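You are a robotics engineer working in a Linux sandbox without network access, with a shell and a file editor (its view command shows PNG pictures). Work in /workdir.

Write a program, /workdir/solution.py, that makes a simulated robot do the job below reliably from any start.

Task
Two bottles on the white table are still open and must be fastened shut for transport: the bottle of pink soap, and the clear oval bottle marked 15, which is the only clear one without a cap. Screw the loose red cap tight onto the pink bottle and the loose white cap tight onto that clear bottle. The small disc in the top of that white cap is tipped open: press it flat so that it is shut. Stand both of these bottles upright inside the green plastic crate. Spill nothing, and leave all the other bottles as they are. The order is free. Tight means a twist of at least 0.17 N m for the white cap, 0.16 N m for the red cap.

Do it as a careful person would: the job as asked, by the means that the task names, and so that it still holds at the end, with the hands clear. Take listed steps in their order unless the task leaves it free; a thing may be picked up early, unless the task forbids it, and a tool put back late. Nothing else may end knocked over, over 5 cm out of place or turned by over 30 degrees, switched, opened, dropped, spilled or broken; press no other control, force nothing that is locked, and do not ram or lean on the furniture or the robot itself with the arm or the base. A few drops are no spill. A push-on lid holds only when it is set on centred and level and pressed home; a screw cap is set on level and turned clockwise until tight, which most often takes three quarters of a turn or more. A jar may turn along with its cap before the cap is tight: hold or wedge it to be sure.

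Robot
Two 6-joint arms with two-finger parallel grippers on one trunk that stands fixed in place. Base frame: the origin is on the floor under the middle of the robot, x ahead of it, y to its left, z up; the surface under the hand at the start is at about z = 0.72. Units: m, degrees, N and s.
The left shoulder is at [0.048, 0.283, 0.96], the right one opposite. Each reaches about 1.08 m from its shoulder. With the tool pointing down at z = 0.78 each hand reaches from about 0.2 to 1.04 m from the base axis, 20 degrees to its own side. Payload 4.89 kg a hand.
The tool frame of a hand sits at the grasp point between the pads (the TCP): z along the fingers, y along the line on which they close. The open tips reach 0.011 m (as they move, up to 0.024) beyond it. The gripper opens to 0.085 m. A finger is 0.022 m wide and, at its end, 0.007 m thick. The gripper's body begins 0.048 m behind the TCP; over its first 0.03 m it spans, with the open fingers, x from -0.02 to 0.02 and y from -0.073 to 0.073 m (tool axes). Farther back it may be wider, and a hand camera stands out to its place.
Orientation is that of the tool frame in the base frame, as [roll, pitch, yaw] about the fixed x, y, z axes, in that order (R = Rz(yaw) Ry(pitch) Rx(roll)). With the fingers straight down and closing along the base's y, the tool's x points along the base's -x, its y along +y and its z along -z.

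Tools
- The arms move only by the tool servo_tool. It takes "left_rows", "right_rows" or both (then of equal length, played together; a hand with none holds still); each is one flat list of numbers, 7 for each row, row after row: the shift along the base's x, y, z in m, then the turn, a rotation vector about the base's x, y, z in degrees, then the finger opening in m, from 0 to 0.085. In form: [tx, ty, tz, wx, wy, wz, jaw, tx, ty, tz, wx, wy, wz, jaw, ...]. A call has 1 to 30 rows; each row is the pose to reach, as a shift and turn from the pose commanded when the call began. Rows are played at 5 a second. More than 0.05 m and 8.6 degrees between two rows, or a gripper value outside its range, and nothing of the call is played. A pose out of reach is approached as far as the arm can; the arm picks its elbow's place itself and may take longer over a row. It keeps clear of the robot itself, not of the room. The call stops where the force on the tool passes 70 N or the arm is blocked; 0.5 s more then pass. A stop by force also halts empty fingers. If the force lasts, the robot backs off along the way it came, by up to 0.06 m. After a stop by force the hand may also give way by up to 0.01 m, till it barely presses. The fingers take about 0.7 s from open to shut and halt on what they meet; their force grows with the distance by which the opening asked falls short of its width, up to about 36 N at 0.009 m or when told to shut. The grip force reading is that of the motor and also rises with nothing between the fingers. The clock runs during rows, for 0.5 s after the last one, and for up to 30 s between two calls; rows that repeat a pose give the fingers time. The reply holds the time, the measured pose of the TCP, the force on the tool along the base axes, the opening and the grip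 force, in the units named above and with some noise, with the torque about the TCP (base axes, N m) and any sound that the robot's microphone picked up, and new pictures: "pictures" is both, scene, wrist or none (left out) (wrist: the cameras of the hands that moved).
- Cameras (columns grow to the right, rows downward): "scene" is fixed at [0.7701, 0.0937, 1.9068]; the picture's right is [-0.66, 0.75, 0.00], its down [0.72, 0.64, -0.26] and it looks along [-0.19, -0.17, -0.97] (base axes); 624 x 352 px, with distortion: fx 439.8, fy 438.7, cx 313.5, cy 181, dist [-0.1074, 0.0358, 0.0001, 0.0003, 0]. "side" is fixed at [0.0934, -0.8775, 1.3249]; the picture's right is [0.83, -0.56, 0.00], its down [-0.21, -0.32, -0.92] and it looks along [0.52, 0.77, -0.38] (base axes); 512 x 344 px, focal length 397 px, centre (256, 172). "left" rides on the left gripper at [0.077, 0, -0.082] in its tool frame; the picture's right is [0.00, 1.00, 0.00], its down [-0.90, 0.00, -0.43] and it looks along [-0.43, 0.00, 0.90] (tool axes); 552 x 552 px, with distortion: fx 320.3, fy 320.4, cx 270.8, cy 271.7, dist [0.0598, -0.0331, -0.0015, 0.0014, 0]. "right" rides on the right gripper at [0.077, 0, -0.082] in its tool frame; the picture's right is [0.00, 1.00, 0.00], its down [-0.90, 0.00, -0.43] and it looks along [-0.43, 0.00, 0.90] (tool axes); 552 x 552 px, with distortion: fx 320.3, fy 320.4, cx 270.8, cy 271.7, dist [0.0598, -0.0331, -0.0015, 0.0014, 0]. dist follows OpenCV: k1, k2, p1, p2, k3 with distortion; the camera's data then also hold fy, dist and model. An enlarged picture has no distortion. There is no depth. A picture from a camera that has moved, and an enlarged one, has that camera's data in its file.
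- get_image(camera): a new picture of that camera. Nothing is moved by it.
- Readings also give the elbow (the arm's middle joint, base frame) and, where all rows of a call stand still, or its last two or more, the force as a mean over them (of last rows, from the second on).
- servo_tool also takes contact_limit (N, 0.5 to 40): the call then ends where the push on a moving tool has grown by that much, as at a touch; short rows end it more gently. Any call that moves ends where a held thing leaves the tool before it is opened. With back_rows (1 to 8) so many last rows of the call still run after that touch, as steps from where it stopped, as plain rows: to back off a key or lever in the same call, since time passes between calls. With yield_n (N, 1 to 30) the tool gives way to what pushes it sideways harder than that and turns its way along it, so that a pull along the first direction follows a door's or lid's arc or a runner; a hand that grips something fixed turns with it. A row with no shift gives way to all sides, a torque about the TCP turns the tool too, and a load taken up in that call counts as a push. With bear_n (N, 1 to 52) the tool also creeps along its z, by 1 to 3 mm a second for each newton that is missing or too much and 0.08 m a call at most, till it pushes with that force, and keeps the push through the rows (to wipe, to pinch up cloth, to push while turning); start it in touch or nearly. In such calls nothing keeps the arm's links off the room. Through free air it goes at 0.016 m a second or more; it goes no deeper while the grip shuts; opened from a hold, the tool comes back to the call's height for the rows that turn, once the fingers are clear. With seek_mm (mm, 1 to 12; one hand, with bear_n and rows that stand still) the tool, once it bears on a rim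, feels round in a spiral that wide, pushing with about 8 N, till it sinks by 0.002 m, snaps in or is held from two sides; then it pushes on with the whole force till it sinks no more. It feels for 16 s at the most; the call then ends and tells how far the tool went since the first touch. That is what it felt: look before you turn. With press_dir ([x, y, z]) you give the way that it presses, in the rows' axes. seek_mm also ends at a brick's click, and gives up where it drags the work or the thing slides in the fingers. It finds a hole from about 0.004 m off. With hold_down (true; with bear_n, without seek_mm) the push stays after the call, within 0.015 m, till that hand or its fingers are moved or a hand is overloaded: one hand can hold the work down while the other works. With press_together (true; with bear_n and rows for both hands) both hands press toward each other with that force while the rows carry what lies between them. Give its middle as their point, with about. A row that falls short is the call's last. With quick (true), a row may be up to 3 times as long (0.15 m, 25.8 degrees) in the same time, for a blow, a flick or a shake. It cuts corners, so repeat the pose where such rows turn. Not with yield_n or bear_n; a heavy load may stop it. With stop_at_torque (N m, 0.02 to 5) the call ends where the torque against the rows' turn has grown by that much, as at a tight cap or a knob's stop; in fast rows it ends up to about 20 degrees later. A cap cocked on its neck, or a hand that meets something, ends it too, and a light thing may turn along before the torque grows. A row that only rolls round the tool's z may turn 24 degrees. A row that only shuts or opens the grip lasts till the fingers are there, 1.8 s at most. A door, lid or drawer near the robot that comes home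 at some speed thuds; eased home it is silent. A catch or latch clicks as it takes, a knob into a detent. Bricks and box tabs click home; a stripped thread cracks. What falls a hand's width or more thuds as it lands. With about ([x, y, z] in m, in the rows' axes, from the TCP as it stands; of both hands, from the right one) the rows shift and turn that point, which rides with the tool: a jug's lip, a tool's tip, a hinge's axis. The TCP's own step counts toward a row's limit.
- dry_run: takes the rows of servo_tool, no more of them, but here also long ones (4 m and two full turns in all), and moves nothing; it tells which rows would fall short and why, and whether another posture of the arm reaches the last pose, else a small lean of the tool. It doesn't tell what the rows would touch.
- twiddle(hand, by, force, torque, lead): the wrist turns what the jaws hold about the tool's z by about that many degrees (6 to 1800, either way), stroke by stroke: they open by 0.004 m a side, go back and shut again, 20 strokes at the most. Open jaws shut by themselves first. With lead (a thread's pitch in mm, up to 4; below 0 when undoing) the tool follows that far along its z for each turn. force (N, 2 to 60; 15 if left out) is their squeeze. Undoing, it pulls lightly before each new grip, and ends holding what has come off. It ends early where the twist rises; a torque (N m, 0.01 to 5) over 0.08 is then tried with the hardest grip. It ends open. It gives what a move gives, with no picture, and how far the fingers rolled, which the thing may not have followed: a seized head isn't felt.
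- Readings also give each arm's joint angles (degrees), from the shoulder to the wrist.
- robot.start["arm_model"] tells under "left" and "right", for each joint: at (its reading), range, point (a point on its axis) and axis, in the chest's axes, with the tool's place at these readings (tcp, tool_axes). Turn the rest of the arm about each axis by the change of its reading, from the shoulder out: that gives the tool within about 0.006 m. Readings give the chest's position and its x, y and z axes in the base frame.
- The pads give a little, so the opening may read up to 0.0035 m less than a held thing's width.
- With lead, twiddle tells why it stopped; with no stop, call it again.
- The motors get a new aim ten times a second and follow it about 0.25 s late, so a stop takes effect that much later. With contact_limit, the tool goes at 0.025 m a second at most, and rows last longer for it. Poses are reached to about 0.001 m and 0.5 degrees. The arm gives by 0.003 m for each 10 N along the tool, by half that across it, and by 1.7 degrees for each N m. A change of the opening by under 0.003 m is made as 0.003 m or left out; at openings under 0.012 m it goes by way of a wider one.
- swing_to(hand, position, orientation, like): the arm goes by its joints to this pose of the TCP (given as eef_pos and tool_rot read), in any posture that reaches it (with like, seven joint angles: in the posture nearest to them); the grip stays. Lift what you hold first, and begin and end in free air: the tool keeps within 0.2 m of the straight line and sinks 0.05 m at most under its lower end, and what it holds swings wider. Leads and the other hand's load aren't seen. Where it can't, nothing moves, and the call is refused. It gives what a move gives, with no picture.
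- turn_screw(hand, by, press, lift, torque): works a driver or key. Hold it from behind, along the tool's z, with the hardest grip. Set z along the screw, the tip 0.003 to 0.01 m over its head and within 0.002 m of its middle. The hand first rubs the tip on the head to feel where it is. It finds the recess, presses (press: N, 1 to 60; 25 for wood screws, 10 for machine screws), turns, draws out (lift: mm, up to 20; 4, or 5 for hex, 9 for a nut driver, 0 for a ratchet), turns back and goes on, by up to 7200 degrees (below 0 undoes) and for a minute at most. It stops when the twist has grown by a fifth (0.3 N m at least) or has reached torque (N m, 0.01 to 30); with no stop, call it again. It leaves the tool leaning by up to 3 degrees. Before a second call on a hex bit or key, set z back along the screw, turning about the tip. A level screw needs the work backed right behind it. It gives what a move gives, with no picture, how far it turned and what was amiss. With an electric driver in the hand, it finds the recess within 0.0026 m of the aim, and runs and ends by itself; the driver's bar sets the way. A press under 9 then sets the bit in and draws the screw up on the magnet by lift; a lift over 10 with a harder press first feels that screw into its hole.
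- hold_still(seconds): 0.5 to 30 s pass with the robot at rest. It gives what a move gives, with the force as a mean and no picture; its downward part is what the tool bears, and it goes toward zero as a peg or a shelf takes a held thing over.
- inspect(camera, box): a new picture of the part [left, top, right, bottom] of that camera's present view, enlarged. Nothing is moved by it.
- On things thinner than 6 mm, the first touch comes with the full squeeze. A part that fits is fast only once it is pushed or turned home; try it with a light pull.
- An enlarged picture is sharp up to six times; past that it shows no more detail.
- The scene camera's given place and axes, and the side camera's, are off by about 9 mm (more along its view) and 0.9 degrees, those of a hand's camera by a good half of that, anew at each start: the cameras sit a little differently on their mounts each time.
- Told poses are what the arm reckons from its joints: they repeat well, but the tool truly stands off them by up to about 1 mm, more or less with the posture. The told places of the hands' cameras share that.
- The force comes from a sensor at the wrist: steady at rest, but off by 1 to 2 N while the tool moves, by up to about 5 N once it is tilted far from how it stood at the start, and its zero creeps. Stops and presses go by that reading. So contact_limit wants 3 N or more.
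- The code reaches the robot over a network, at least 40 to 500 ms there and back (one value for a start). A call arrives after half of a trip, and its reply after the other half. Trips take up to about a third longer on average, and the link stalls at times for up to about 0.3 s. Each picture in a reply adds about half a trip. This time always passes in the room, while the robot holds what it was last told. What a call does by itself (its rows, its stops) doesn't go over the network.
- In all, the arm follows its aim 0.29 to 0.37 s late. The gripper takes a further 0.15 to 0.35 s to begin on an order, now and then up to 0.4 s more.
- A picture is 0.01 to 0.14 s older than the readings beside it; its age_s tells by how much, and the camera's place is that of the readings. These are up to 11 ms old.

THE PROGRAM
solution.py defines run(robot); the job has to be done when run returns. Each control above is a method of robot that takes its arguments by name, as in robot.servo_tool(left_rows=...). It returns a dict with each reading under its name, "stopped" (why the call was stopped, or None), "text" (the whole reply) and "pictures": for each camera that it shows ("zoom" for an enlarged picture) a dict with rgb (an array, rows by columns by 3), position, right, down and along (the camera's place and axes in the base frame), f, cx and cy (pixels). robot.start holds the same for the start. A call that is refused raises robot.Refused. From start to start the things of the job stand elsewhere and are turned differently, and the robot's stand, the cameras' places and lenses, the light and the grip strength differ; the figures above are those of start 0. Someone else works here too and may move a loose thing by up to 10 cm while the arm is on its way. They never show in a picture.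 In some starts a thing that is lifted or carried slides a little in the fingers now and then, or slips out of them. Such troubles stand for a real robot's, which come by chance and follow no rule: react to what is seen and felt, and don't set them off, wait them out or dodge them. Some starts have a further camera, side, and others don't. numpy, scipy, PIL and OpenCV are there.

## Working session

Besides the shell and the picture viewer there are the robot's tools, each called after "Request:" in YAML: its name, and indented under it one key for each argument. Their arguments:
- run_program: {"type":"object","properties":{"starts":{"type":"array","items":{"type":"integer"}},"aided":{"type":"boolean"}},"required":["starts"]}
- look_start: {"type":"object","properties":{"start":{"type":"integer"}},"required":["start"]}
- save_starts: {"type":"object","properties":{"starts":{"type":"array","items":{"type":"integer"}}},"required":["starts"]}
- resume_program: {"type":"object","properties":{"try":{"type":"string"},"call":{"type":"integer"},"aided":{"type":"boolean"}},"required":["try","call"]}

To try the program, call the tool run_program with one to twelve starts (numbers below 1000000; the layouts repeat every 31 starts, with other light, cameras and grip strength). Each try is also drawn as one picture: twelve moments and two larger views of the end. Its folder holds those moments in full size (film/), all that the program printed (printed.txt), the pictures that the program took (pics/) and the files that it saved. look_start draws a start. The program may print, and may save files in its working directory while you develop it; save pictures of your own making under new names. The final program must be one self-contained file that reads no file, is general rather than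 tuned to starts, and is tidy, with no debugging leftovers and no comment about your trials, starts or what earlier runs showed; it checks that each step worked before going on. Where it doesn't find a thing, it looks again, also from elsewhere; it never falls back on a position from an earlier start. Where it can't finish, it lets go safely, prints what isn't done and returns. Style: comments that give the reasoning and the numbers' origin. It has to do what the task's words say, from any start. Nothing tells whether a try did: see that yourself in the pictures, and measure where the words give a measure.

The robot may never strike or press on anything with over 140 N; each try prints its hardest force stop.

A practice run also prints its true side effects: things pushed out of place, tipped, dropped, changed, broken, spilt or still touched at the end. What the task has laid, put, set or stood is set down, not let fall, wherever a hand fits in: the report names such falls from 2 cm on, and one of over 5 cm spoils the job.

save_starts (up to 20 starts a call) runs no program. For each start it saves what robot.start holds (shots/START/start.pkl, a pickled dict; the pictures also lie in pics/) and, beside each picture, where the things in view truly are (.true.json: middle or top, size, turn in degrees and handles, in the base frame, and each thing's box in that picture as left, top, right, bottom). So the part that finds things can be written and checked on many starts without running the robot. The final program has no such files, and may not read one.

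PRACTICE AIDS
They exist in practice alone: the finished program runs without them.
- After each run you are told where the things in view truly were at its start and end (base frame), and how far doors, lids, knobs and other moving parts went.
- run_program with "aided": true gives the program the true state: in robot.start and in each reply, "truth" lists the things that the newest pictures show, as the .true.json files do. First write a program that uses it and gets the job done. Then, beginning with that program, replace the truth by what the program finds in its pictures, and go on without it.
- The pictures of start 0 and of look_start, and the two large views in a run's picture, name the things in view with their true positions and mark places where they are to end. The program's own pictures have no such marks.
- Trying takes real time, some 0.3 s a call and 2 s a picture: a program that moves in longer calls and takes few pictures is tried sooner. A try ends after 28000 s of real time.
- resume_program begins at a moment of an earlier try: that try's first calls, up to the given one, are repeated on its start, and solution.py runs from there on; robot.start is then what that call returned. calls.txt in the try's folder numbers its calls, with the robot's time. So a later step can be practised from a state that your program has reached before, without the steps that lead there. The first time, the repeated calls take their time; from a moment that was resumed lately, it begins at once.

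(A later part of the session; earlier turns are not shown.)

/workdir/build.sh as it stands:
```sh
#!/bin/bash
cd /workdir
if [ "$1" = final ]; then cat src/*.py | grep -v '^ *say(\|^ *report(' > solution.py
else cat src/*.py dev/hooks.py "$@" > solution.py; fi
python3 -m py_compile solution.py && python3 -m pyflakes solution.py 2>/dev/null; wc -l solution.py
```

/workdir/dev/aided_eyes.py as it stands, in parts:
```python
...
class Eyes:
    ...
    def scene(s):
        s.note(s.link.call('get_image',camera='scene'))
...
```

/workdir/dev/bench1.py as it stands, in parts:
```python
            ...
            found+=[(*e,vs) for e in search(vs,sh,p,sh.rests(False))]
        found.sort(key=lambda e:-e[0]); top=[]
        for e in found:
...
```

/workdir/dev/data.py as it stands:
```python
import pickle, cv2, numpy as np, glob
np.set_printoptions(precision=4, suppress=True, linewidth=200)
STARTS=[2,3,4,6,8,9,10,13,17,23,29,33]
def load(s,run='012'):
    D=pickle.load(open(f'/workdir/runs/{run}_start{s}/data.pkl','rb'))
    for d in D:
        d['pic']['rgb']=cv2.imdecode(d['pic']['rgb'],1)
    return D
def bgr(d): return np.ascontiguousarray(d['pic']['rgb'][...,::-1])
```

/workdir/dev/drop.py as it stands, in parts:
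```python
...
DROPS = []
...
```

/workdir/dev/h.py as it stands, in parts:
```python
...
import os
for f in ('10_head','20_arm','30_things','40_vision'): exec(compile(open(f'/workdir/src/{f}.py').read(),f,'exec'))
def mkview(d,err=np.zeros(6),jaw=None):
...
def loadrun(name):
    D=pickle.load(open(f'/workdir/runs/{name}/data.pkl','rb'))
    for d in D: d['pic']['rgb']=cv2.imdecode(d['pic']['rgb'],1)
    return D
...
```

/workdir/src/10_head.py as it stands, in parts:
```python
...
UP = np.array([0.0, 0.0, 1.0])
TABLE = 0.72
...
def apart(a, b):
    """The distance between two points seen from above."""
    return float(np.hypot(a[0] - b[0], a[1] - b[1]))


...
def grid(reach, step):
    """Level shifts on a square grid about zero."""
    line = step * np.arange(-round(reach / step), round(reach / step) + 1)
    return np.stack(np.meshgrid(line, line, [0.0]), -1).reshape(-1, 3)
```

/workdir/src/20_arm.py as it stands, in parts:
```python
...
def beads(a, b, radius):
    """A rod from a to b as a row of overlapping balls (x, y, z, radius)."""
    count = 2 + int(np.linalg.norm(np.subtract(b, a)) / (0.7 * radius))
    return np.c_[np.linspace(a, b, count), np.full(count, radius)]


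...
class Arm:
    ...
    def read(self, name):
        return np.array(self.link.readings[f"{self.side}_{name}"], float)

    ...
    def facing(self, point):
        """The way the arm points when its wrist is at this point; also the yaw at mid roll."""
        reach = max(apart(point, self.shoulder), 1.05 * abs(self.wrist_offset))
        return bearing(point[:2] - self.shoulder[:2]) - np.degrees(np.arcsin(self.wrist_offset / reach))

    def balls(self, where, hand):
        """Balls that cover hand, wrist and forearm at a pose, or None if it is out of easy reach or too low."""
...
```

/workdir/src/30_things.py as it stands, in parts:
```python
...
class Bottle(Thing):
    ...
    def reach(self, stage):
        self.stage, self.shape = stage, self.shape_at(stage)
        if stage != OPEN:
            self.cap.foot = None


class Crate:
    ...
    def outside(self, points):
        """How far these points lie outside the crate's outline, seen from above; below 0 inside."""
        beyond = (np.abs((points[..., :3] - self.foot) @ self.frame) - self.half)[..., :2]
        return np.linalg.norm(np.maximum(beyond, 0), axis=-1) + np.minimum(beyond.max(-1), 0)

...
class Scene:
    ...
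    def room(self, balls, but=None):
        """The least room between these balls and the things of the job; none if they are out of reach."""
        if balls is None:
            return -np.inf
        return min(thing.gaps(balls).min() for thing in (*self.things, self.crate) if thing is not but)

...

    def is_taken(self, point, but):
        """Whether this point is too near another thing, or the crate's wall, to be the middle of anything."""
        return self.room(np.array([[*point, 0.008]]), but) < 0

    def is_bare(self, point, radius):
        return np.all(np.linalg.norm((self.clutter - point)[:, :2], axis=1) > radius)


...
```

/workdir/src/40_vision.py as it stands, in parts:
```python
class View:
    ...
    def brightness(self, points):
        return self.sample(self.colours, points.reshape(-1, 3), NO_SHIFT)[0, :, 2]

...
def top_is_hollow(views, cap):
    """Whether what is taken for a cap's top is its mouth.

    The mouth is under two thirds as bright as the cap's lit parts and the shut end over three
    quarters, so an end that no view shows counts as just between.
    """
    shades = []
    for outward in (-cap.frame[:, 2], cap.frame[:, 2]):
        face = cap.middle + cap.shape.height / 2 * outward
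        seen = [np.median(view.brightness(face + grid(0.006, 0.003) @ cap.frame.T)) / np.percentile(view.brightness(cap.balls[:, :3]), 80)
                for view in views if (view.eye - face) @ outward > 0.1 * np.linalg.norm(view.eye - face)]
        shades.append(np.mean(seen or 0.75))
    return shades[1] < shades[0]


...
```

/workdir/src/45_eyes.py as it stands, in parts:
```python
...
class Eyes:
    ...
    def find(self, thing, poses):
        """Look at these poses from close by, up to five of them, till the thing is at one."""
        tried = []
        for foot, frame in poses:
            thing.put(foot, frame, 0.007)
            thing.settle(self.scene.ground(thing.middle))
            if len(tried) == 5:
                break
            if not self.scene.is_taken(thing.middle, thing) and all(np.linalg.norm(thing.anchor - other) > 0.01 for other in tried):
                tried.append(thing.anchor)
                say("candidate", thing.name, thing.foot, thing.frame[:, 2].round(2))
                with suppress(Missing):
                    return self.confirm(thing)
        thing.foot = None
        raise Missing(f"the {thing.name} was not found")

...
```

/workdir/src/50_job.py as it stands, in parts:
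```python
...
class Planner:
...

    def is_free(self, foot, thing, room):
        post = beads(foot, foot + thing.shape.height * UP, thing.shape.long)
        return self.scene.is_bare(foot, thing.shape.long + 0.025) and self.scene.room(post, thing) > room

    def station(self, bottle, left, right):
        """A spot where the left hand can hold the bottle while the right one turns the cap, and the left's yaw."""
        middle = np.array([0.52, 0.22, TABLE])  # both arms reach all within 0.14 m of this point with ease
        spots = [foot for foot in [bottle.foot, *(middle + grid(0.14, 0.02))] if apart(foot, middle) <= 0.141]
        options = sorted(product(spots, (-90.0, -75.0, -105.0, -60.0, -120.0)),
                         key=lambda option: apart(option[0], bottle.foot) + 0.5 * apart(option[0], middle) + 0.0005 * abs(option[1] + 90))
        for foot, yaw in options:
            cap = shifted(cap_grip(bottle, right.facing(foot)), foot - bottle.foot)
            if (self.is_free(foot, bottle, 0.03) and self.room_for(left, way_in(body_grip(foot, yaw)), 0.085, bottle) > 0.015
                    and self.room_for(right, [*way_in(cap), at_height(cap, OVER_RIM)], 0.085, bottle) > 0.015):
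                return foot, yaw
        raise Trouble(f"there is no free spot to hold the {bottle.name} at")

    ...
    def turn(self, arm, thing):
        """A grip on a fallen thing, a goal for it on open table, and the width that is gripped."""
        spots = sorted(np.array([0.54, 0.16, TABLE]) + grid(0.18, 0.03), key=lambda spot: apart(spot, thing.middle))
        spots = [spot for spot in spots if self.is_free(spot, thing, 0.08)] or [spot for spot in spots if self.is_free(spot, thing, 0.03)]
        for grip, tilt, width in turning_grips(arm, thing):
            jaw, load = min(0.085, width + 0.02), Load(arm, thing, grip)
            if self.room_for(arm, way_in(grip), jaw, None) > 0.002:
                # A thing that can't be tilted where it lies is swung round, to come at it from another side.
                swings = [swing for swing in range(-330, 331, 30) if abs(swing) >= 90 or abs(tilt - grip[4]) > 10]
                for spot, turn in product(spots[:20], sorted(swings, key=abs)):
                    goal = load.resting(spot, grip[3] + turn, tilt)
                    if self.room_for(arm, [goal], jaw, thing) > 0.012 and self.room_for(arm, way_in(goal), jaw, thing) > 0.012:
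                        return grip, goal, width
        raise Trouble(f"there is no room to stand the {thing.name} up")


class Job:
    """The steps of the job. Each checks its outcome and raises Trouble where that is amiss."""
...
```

```bash
cd /workdir; cat > dev/sub.py <<'E'
def sub(f,a,b,n=1):
    f='/workdir/src/'+f+'.py'; s=open(f).read(); assert s.count(a)>=1,(f,a); open(f,'w').write(s.replace(a,b) if n==0 else s.replace(a,b,n))
E
cd dev; python3 - <<'E'
from sub import sub
sub('40_vision','''    shades = []
    for outward in''','''    shades, skin = [], cap.middle + 0.9 * (cap.balls[:, :3] - cap.middle)  # drawn in, so that none shows the table
    for outward in''')
sub('40_vision','view.brightness(cap.balls[:, :3])','view.brightness(skin)')
sub('30_things','''    def is_taken(self, point, but):
        """Whether this point is too near another thing, or the crate's wall, to be the middle of anything."""
        return self.room(np.array([[*point, 0.008]]), but) < 0

    def is_bare(self, point, radius):
        return np.all(np.linalg.norm((self.clutter - point)[:, :2], axis=1) > radius)
''','''    def rules_out(self, middle, thing):
        """Whether something else is where the thing's middle would be. Loose caps never come near the crate."""
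        by_the_crate = self.crate.outside(middle) < 0 and not isinstance(thing, Bottle)
        return by_the_crate or self.room(np.array([[*middle, 0.008]]), thing) < 0

    def elbow_room(self, foot, thing):
        """How far the thing would be from everything else, and from the table's edge, if it stood here."""
        post = beads(foot, foot + thing.shape.height * UP, thing.shape.long)
        return min(self.room(post, thing), np.linalg.norm((self.clutter - foot)[:, :2], axis=1).min() - thing.shape.long)
''')
sub('45_eyes','self.scene.is_taken(','self.scene.rules_out(',0)
sub('50_job','''    def is_free(self, foot, thing, room):
        post = beads(foot, foot + thing.shape.height * UP, thing.shape.long)
        return self.scene.is_bare(foot, thing.shape.long + 0.025) and self.scene.room(post, thing) > room

''','')
sub('50_job','self.is_free(foot, bottle, 0.03)','self.scene.elbow_room(foot, bottle) > 0.028')
sub('50_job','''        spots = sorted(np.array([0.54, 0.16, TABLE]) + grid(0.18, 0.03), key=lambda spot: apart(spot, thing.middle))
        spots = [spot for spot in spots if self.is_free(spot, thing, 0.08)] or [spot for spot in spots if self.is_free(spot, thing, 0.03)]
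''','''        rooms = [(self.scene.elbow_room(spot, thing), spot) for spot in np.array([0.54, 0.16, TABLE]) + grid(0.18, 0.03)]
        rooms.sort(key=lambda entry: apart(entry[1], thing.middle) - 4 * min(entry[0], 0.1))
        spots = [spot for room, spot in rooms if room > 0.028]
''')
E
sed -i 's/^        found.sort/        found=[e for e in found if C.outside(e[1])>0 and C.gaps(np.array([[*e[1]+0.013*UP,0.008]]))>0]; found.sort/' bench1.py; python3 bench1.py 0 | cut -c1-170; cd ..; ./build.sh
```

```text
113 | white rank 0 0.62/0.20 pol 0.64/0.19[(0.62, [-0.0, -0.0]), (0.2, [0.2, 0.2]), (0.18, [0.21, 0.22]), (0.15, [0.27, 0.25])][[0.21, 0.21], [0.11, -0.05]] 0.4
114 | white rank 0 0.52/0.22 pol 0.54/0.27[(0.52, [0.0, 0.0]), (0.22, [-0.07, 0.1]), (0.18, [-0.07, -0.47]), (0.16, [-0.01, -0.02])][[-0.07, 0.09], [0.13, -0.18]] 0.4
115 | white rank 0 0.56/0.22 pol 0.58/0.22[(0.56, [-0.0, -0.0]), (0.22, [-0.06, 0.05]), (0.14, [0.29, 0.07]), (0.14, [-0.06, 0.16])][[-0.07, 0.08], [0.11, -0.16]] 0.4
116 | white rank 0 0.60/0.30 pol 0.63/0.36[(0.6, [0.0, -0.0]), (0.3, [0.35, -0.48]), (0.25, [0.06, -0.01]), (0.19, [-0.08, -0.48])][[0.06, 0.0], [0.2, -0.01]] 0.4
117 | white rank 0 0.52/0.31 pol 0.56/0.37[(0.52, [0.0, -0.0]), (0.31, [0.31, -0.37]), (0.26, [0.02, -0.6]), (0.26, [0.04, -0.68])][[0.21, -0.06], [0.09, -0.14]] 0.4
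118 | white rank 0 0.67/0.26 pol 0.66/0.26[(0.67, [-0.0, -0.0]), (0.26, [0.03, -0.62]), (0.26, [-0.0, -0.48]), (0.25, [0.02, -0.56])][[0.21, 0.13], [0.09, -0.06]] 0.4
119 | white rank 0 0.62/0.25 pol 0.62/0.32[(0.62, [0.0, 0.0]), (0.25, [0.02, -0.21]), (0.24, [-0.11, 0.4]), (0.24, [0.07, 0.07])][[0.08, 0.1], [0.04, -0.21]] 0.5
120 | white rank 0 0.61/0.25 pol 0.68/0.34[(0.61, [0.0, 0.0]), (0.25, [0.02, 0.13]), (0.18, [0.35, -0.66]), (0.16, [0.3, -0.2])][[-0.0, 0.11], [0.22, -0.2]] 0.4
121 | white rank 0 0.68/0.23 pol 0.66/0.33[(0.68, [0.0, -0.0]), (0.23, [0.17, 0.03]), (0.21, [-0.01, -0.02]), (0.18, [0.11, -0.67])][[0.17, 0.01], [0.18, -0.09]] 0.4
122 | white rank 0 0.65/0.28 pol 0.68/0.53[(0.65, [0.0, -0.0]), (0.28, [-0.02, -0.09]), (0.17, [0.01, -0.14]), (0.16, [0.29, 0.07])][[-0.01, -0.09], [0.08, -0.22]] 0.4
123 | white rank 0 0.61/0.28 pol 0.66/0.28[(0.61, [-0.0, -0.0]), (0.28, [-0.01, -0.02]), (0.23, [0.02, -0.55]), (0.21, [0.02, -0.47])][[0.02, 0.14], [0.1, -0.16]] 0.4
124 | white rank 1 0.26/0.29 pol 0.30/0.26[(0.29, [-0.06, 0.07]), (0.26, [0.0, 0.0]), (0.18, [-0.01, -0.02]), (0.15, [0.24, -0.15])][[-0.06, 0.05], [0.18, -0.16]] 0.4
1402 solution.py
```

```bash
cd /workdir/dev; cat > mkresume.py <<'E'
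# usage: mkresume.py RUN time pinkstage ovalstage
from h import *
D=loadrun(sys.argv[1]); t=float(sys.argv[2]); D=[d for d in D if d['t']<=t]
err={s:[d['err'] for d in D if d['side']==s][-1].round(6).tolist() for s in {d['side'] for d in D} if [d['learnt'] for d in D if d['side']==s][-1]}
open('resume.py','w').write(f'''

_jobinit = Job.__init__
def _resumed(self, robot):
    _jobinit(self, robot)
    self.eyes.surveys = 1
    for bottle, stage in zip(self.scene.bottles, ({sys.argv[3]}, {sys.argv[4]})): bottle.reach(stage)
    for arm, camera in self.eyes.cameras.items():
        arm.yaw = arm.facing(arm.read('eef_pos'))
        if arm.side in {err}:
            camera.state[:6] = {err}[arm.side]; camera.doubt[:6, :6] *= 0.01; camera.learnt = True
Job.__init__ = _resumed
''')
E
python3 mkresume.py 018_start117 495 SHUT CRATED; cat resume.py; cd ..; ./build.sh dev/resume.py; grep -n "^296\|^ *296" runs/018_start117/calls.txt | cut -c1-200
```

```text
_jobinit = Job.__init__
def _resumed(self, robot):
    _jobinit(self, robot)
    self.eyes.surveys = 1
    for bottle, stage in zip(self.scene.bottles, (SHUT, CRATED)): bottle.reach(stage)
    for arm, camera in self.eyes.cameras.items():
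        arm.yaw = arm.facing(arm.read('eef_pos'))
        if arm.side in {'left': [0.002517, 0.003476, -5.5e-05, 0.005071, 0.004072, 0.005252], 'right': [-0.002465, 0.002911, -0.006957, 0.003415, 0.00187, -0.000432]}:
            camera.state[:6] = {'left': [0.002517, 0.003476, -5.5e-05, 0.005071, 0.004072, 0.005252], 'right': [-0.002465, 0.002911, -0.006957, 0.003415, 0.00187, -0.000432]}[arm.side]; camera.doubt[:6, :6] *= 0.01; camera.learnt = True
Job.__init__ = _resumed
1414 solution.py
296:296 495.5 s servo_tool
```

Request:
resume_program:
  try: "runs/018_start117"
  call: 296
  aided: true

```text
start 117: the program ran to its end; ended at 706 s after 100 calls; force stops 0; side effects: none; picture: runs/021_start117/film.png
truly, at the start (base frame, m): pink soap bottle middle [0.588, 0.076, 0.792], turned -126.0 degrees; oil bottle middle [0.711, 0.164, 0.797], turned 101.0 degrees; first oil bottle press disc middle [0.5, 0.22, 0.745], turned to 22.0 degrees (shut 0.0, open 22.0); plastic crate middle [0.681, -0.334, 0.805], turned 102.0 degrees
truly, at the end (base frame, m): pink soap bottle middle [0.695, -0.405, 0.804], turned 64.0 degrees; oil bottle middle [0.666, -0.268, 0.809], turned -88.0 degrees; first oil bottle press disc middle [0.666, -0.268, 0.894], turned to 0.0 degrees (shut 0.0, open 22.0); plastic crate middle [0.681, -0.334, 0.805], turned 102.0 degrees
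truly, parts that move: first oil bottle press disc turns from 0 (shut) to 22 (open) degrees: 22 at the start, 0 to 22 on the way, 0 at the end; second oil bottle press disc turns from 0 (shut) to 22 (open) degrees: 0 at the start, 0 to 0 on the way, 0 at the end; third oil bottle press disc turns from 0 (shut) to 22 (open) degrees: 0 at the start, 0 to 0 on the way, 0 at the end; eighth oil bottle press disc turns from 0 (shut) to 22 (open) degrees: 0 at the start, 0 to 0 on the way, 0 at the end; far sanitiser bottle press disc turns from 0 (shut) to 22 (open) degrees: 0 at the start, 0 to 0 on the way, 0 at the end; ninth oil bottle press disc turns from 0 (shut) to 22 (open) degrees: 0 at the start, 0 to 0 on the way, 0 at the end; near sanitiser bottle press disc turns from 0 (shut) to 22 (open) degrees: 14 at the start, 14 to 14 on the way, 14 at the end
Both bottles are shut and stand in the crate.
t 706.2 cpu 42 pics 28
```

```bash
cd /workdir; cut -c1-200 runs/021_start117/log.txt | grep -v "pic.*overview"
```

```text
 517.2 crate 0.89 [ 0.68  -0.338  0.72 ] 102.0
 517.2 likely pink bottle 0.73
 517.2 candidate pink bottle [0.5758 0.098  0.7305] [-0.37  0.    0.93]
 529.5 pic 6 circle
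 532.1 pic 7 circle
 534.8 pic 8 circle
 534.8 circle 0.6251801 [ 0.1588 -0.139  -0.3193] [-0.4014  0.0174  0.9158]
 534.8 bare 0.3814824 capped 0.6251801
 534.8 likely oval bottle 0.28
 534.8 candidate oval bottle [ 0.664 -0.27   0.732] [0. 0. 1.]
 574.4 glance right oval bottle 0.58 [ 2.7  1.7 -0.8] 7.0
 577.2 glance right oval bottle 0.54 [-0.2 -0.2  1. ] 0.8
 579.9 glance right oval bottle 0.55 [0. 0. 0.] 0.3
 579.9 circle 0.5472316 [-0.0275  0.0438  0.2017] [0. 0. 1.]
 579.9 bare 0.2463934 capped 0.5472316
 579.9 disc [0.98 0.95 0.98]
 579.9 crate 0.89 [ 0.68  -0.338  0.72 ] 102.0
 586.4 turn pink bottle [-0.4014  0.0174  0.9158] [   0.5176    0.0995    0.8724 -182.4864  -15.    ] [   0.5428    0.0999    0.877  -182.4864    8.6873]
 596.1 glance left pink bottle 0.61 [ 0.   0.6 -1.4] 1.0
 608.7 touch down True [-0.3  0.2 -0.3]
 623.0 glance left pink bottle 0.73 [-1.1  1.5 -1.4] 8.0
 625.7 glance left pink bottle 0.72 [-0.1 -0.5 -0.5] 0.8
 628.4 glance left pink bottle 0.72 [-0.3  0.  -0.5] 0.3
 628.4 circle 0.71371585 [-0.0004  0.0109 -0.3465] [-0. -0.  1.]
 628.4 bare 0.44364107 capped 0.7137106
 637.8 pic 16 check_crate
 640.0 pic 17 check_crate
 640.0 crate 0.94 [ 0.68  -0.338  0.72 ] 102.0
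 650.3 glance right pink bottle 0.7 [ 1.4 -1.1  0.9] 0.2
 659.4 weight pink bottle 2.8
 674.5 touch down True [-0.5  0.2  0. ]
 678.1 glance right pink bottle 0.59 [ 0.3 -0.1  0.3] 4.0
 680.8 pic 20 check_crate
 683.0 pic 21 check_crate
 683.0 crate 0.94 [ 0.68  -0.338  0.72 ] 102.0
 687.6 glance right pink bottle 0.6 [ 0.4 -0.6 -0.1] 0.6
 690.3 glance right pink bottle 0.63 [-0.2  0.2  0.6] 0.5
 692.9 glance right pink bottle 0.58 [ 0.7  0.2 -0. ] 0.3
 692.9 circle 0.5693049 [-0.0244  0.0647 -0.4933] [0. 0. 1.]
 692.9 bare 0.31787422 capped 0.5693049
 695.0 glance right oval bottle 0.53 [ 0.1 -0.1 -0.5] 0.2
 697.8 glance right oval bottle 0.52 [-0.5  0.2  0.4] 0.3
 700.5 glance right oval bottle 0.59 [-0.4  0.4 -0.9] 0.2
 700.5 circle 0.5194827 [-0.0919  0.1091 -0.202 ] [0. 0. 1.]
 700.5 bare 0.23101322 capped 0.5194827
 700.5 disc [0.98 0.96 0.96]
```

View /workdir/runs/021_start117/film.png

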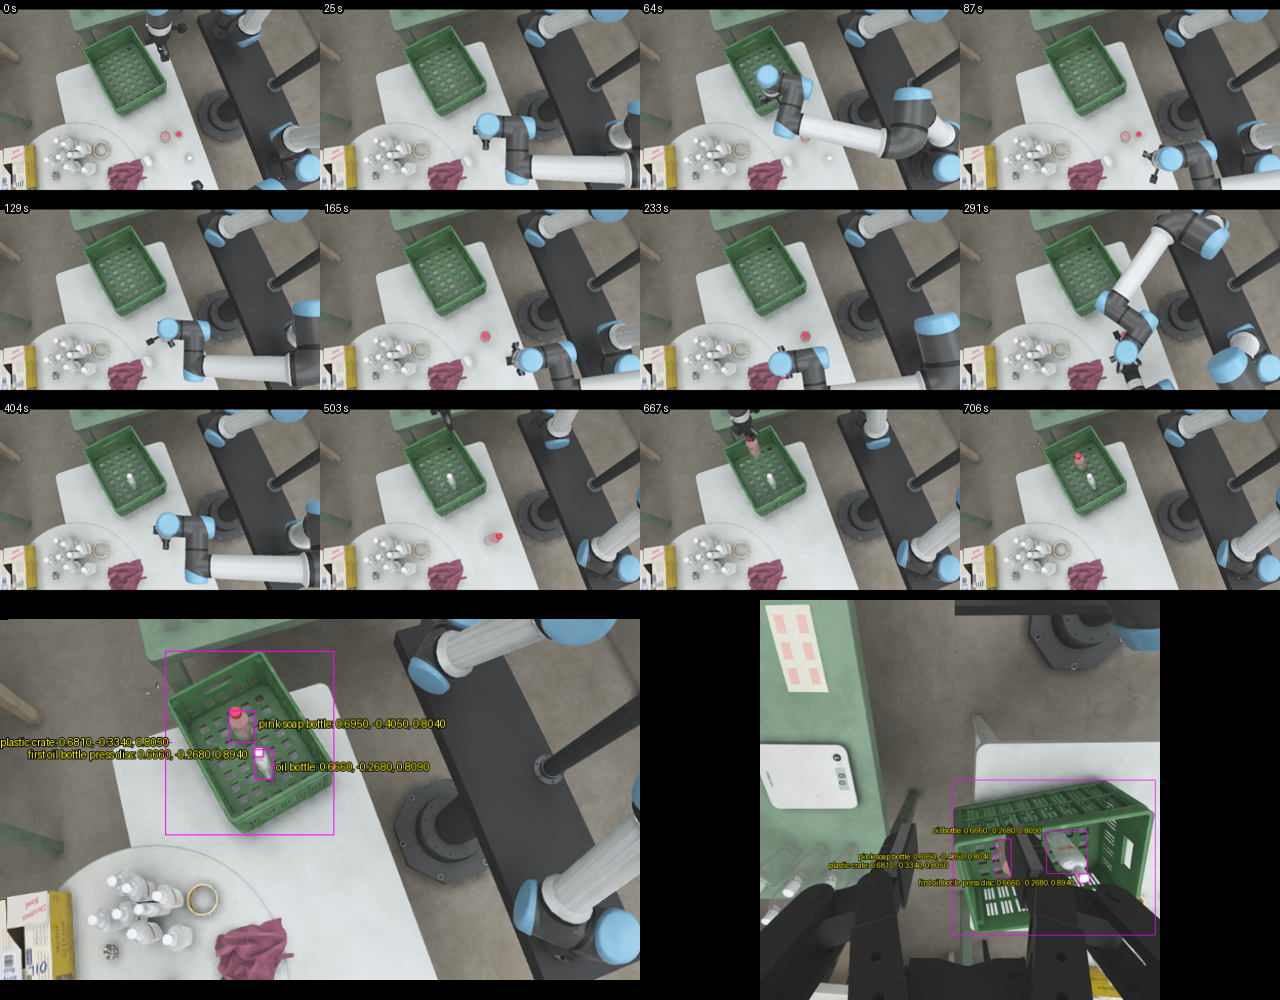

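```bash
cd /workdir; cat >> dev/drop.py <<'E'
_run0 = _run
def _run(robot):
    rng = np.random.default_rng(int(1e4 * sum(np.abs(robot.start['left_eef_pos'])) + 1e6 * abs(robot.start['right_eef_pos'][2]) + robot.start['pictures']['left']['rgb'].sum() % 1000))
    b = rng.choice(['pink bottle', 'oval bottle']); c = rng.choice(['red cap', 'white cap'])
    DROPS.append((c, 'put_cap_on', rng.uniform(0.06, 0.18), None) if rng.random() < 0.7 else (c, 'put_cap_on', 0, rng.uniform(0.3, 0.9)))
    DROPS.append((b, 'put_in_crate', rng.uniform(0.08, 0.18), None) if rng.random() < 0.55 else (b, 'put_in_crate', 0, rng.uniform(0.3, 1.0)))
    if rng.random() < 0.5: DROPS.pop(0)
    print(DROPS); _run0(robot)
E
./build.sh dev/drop.py
```

```text
1433 solution.py
```

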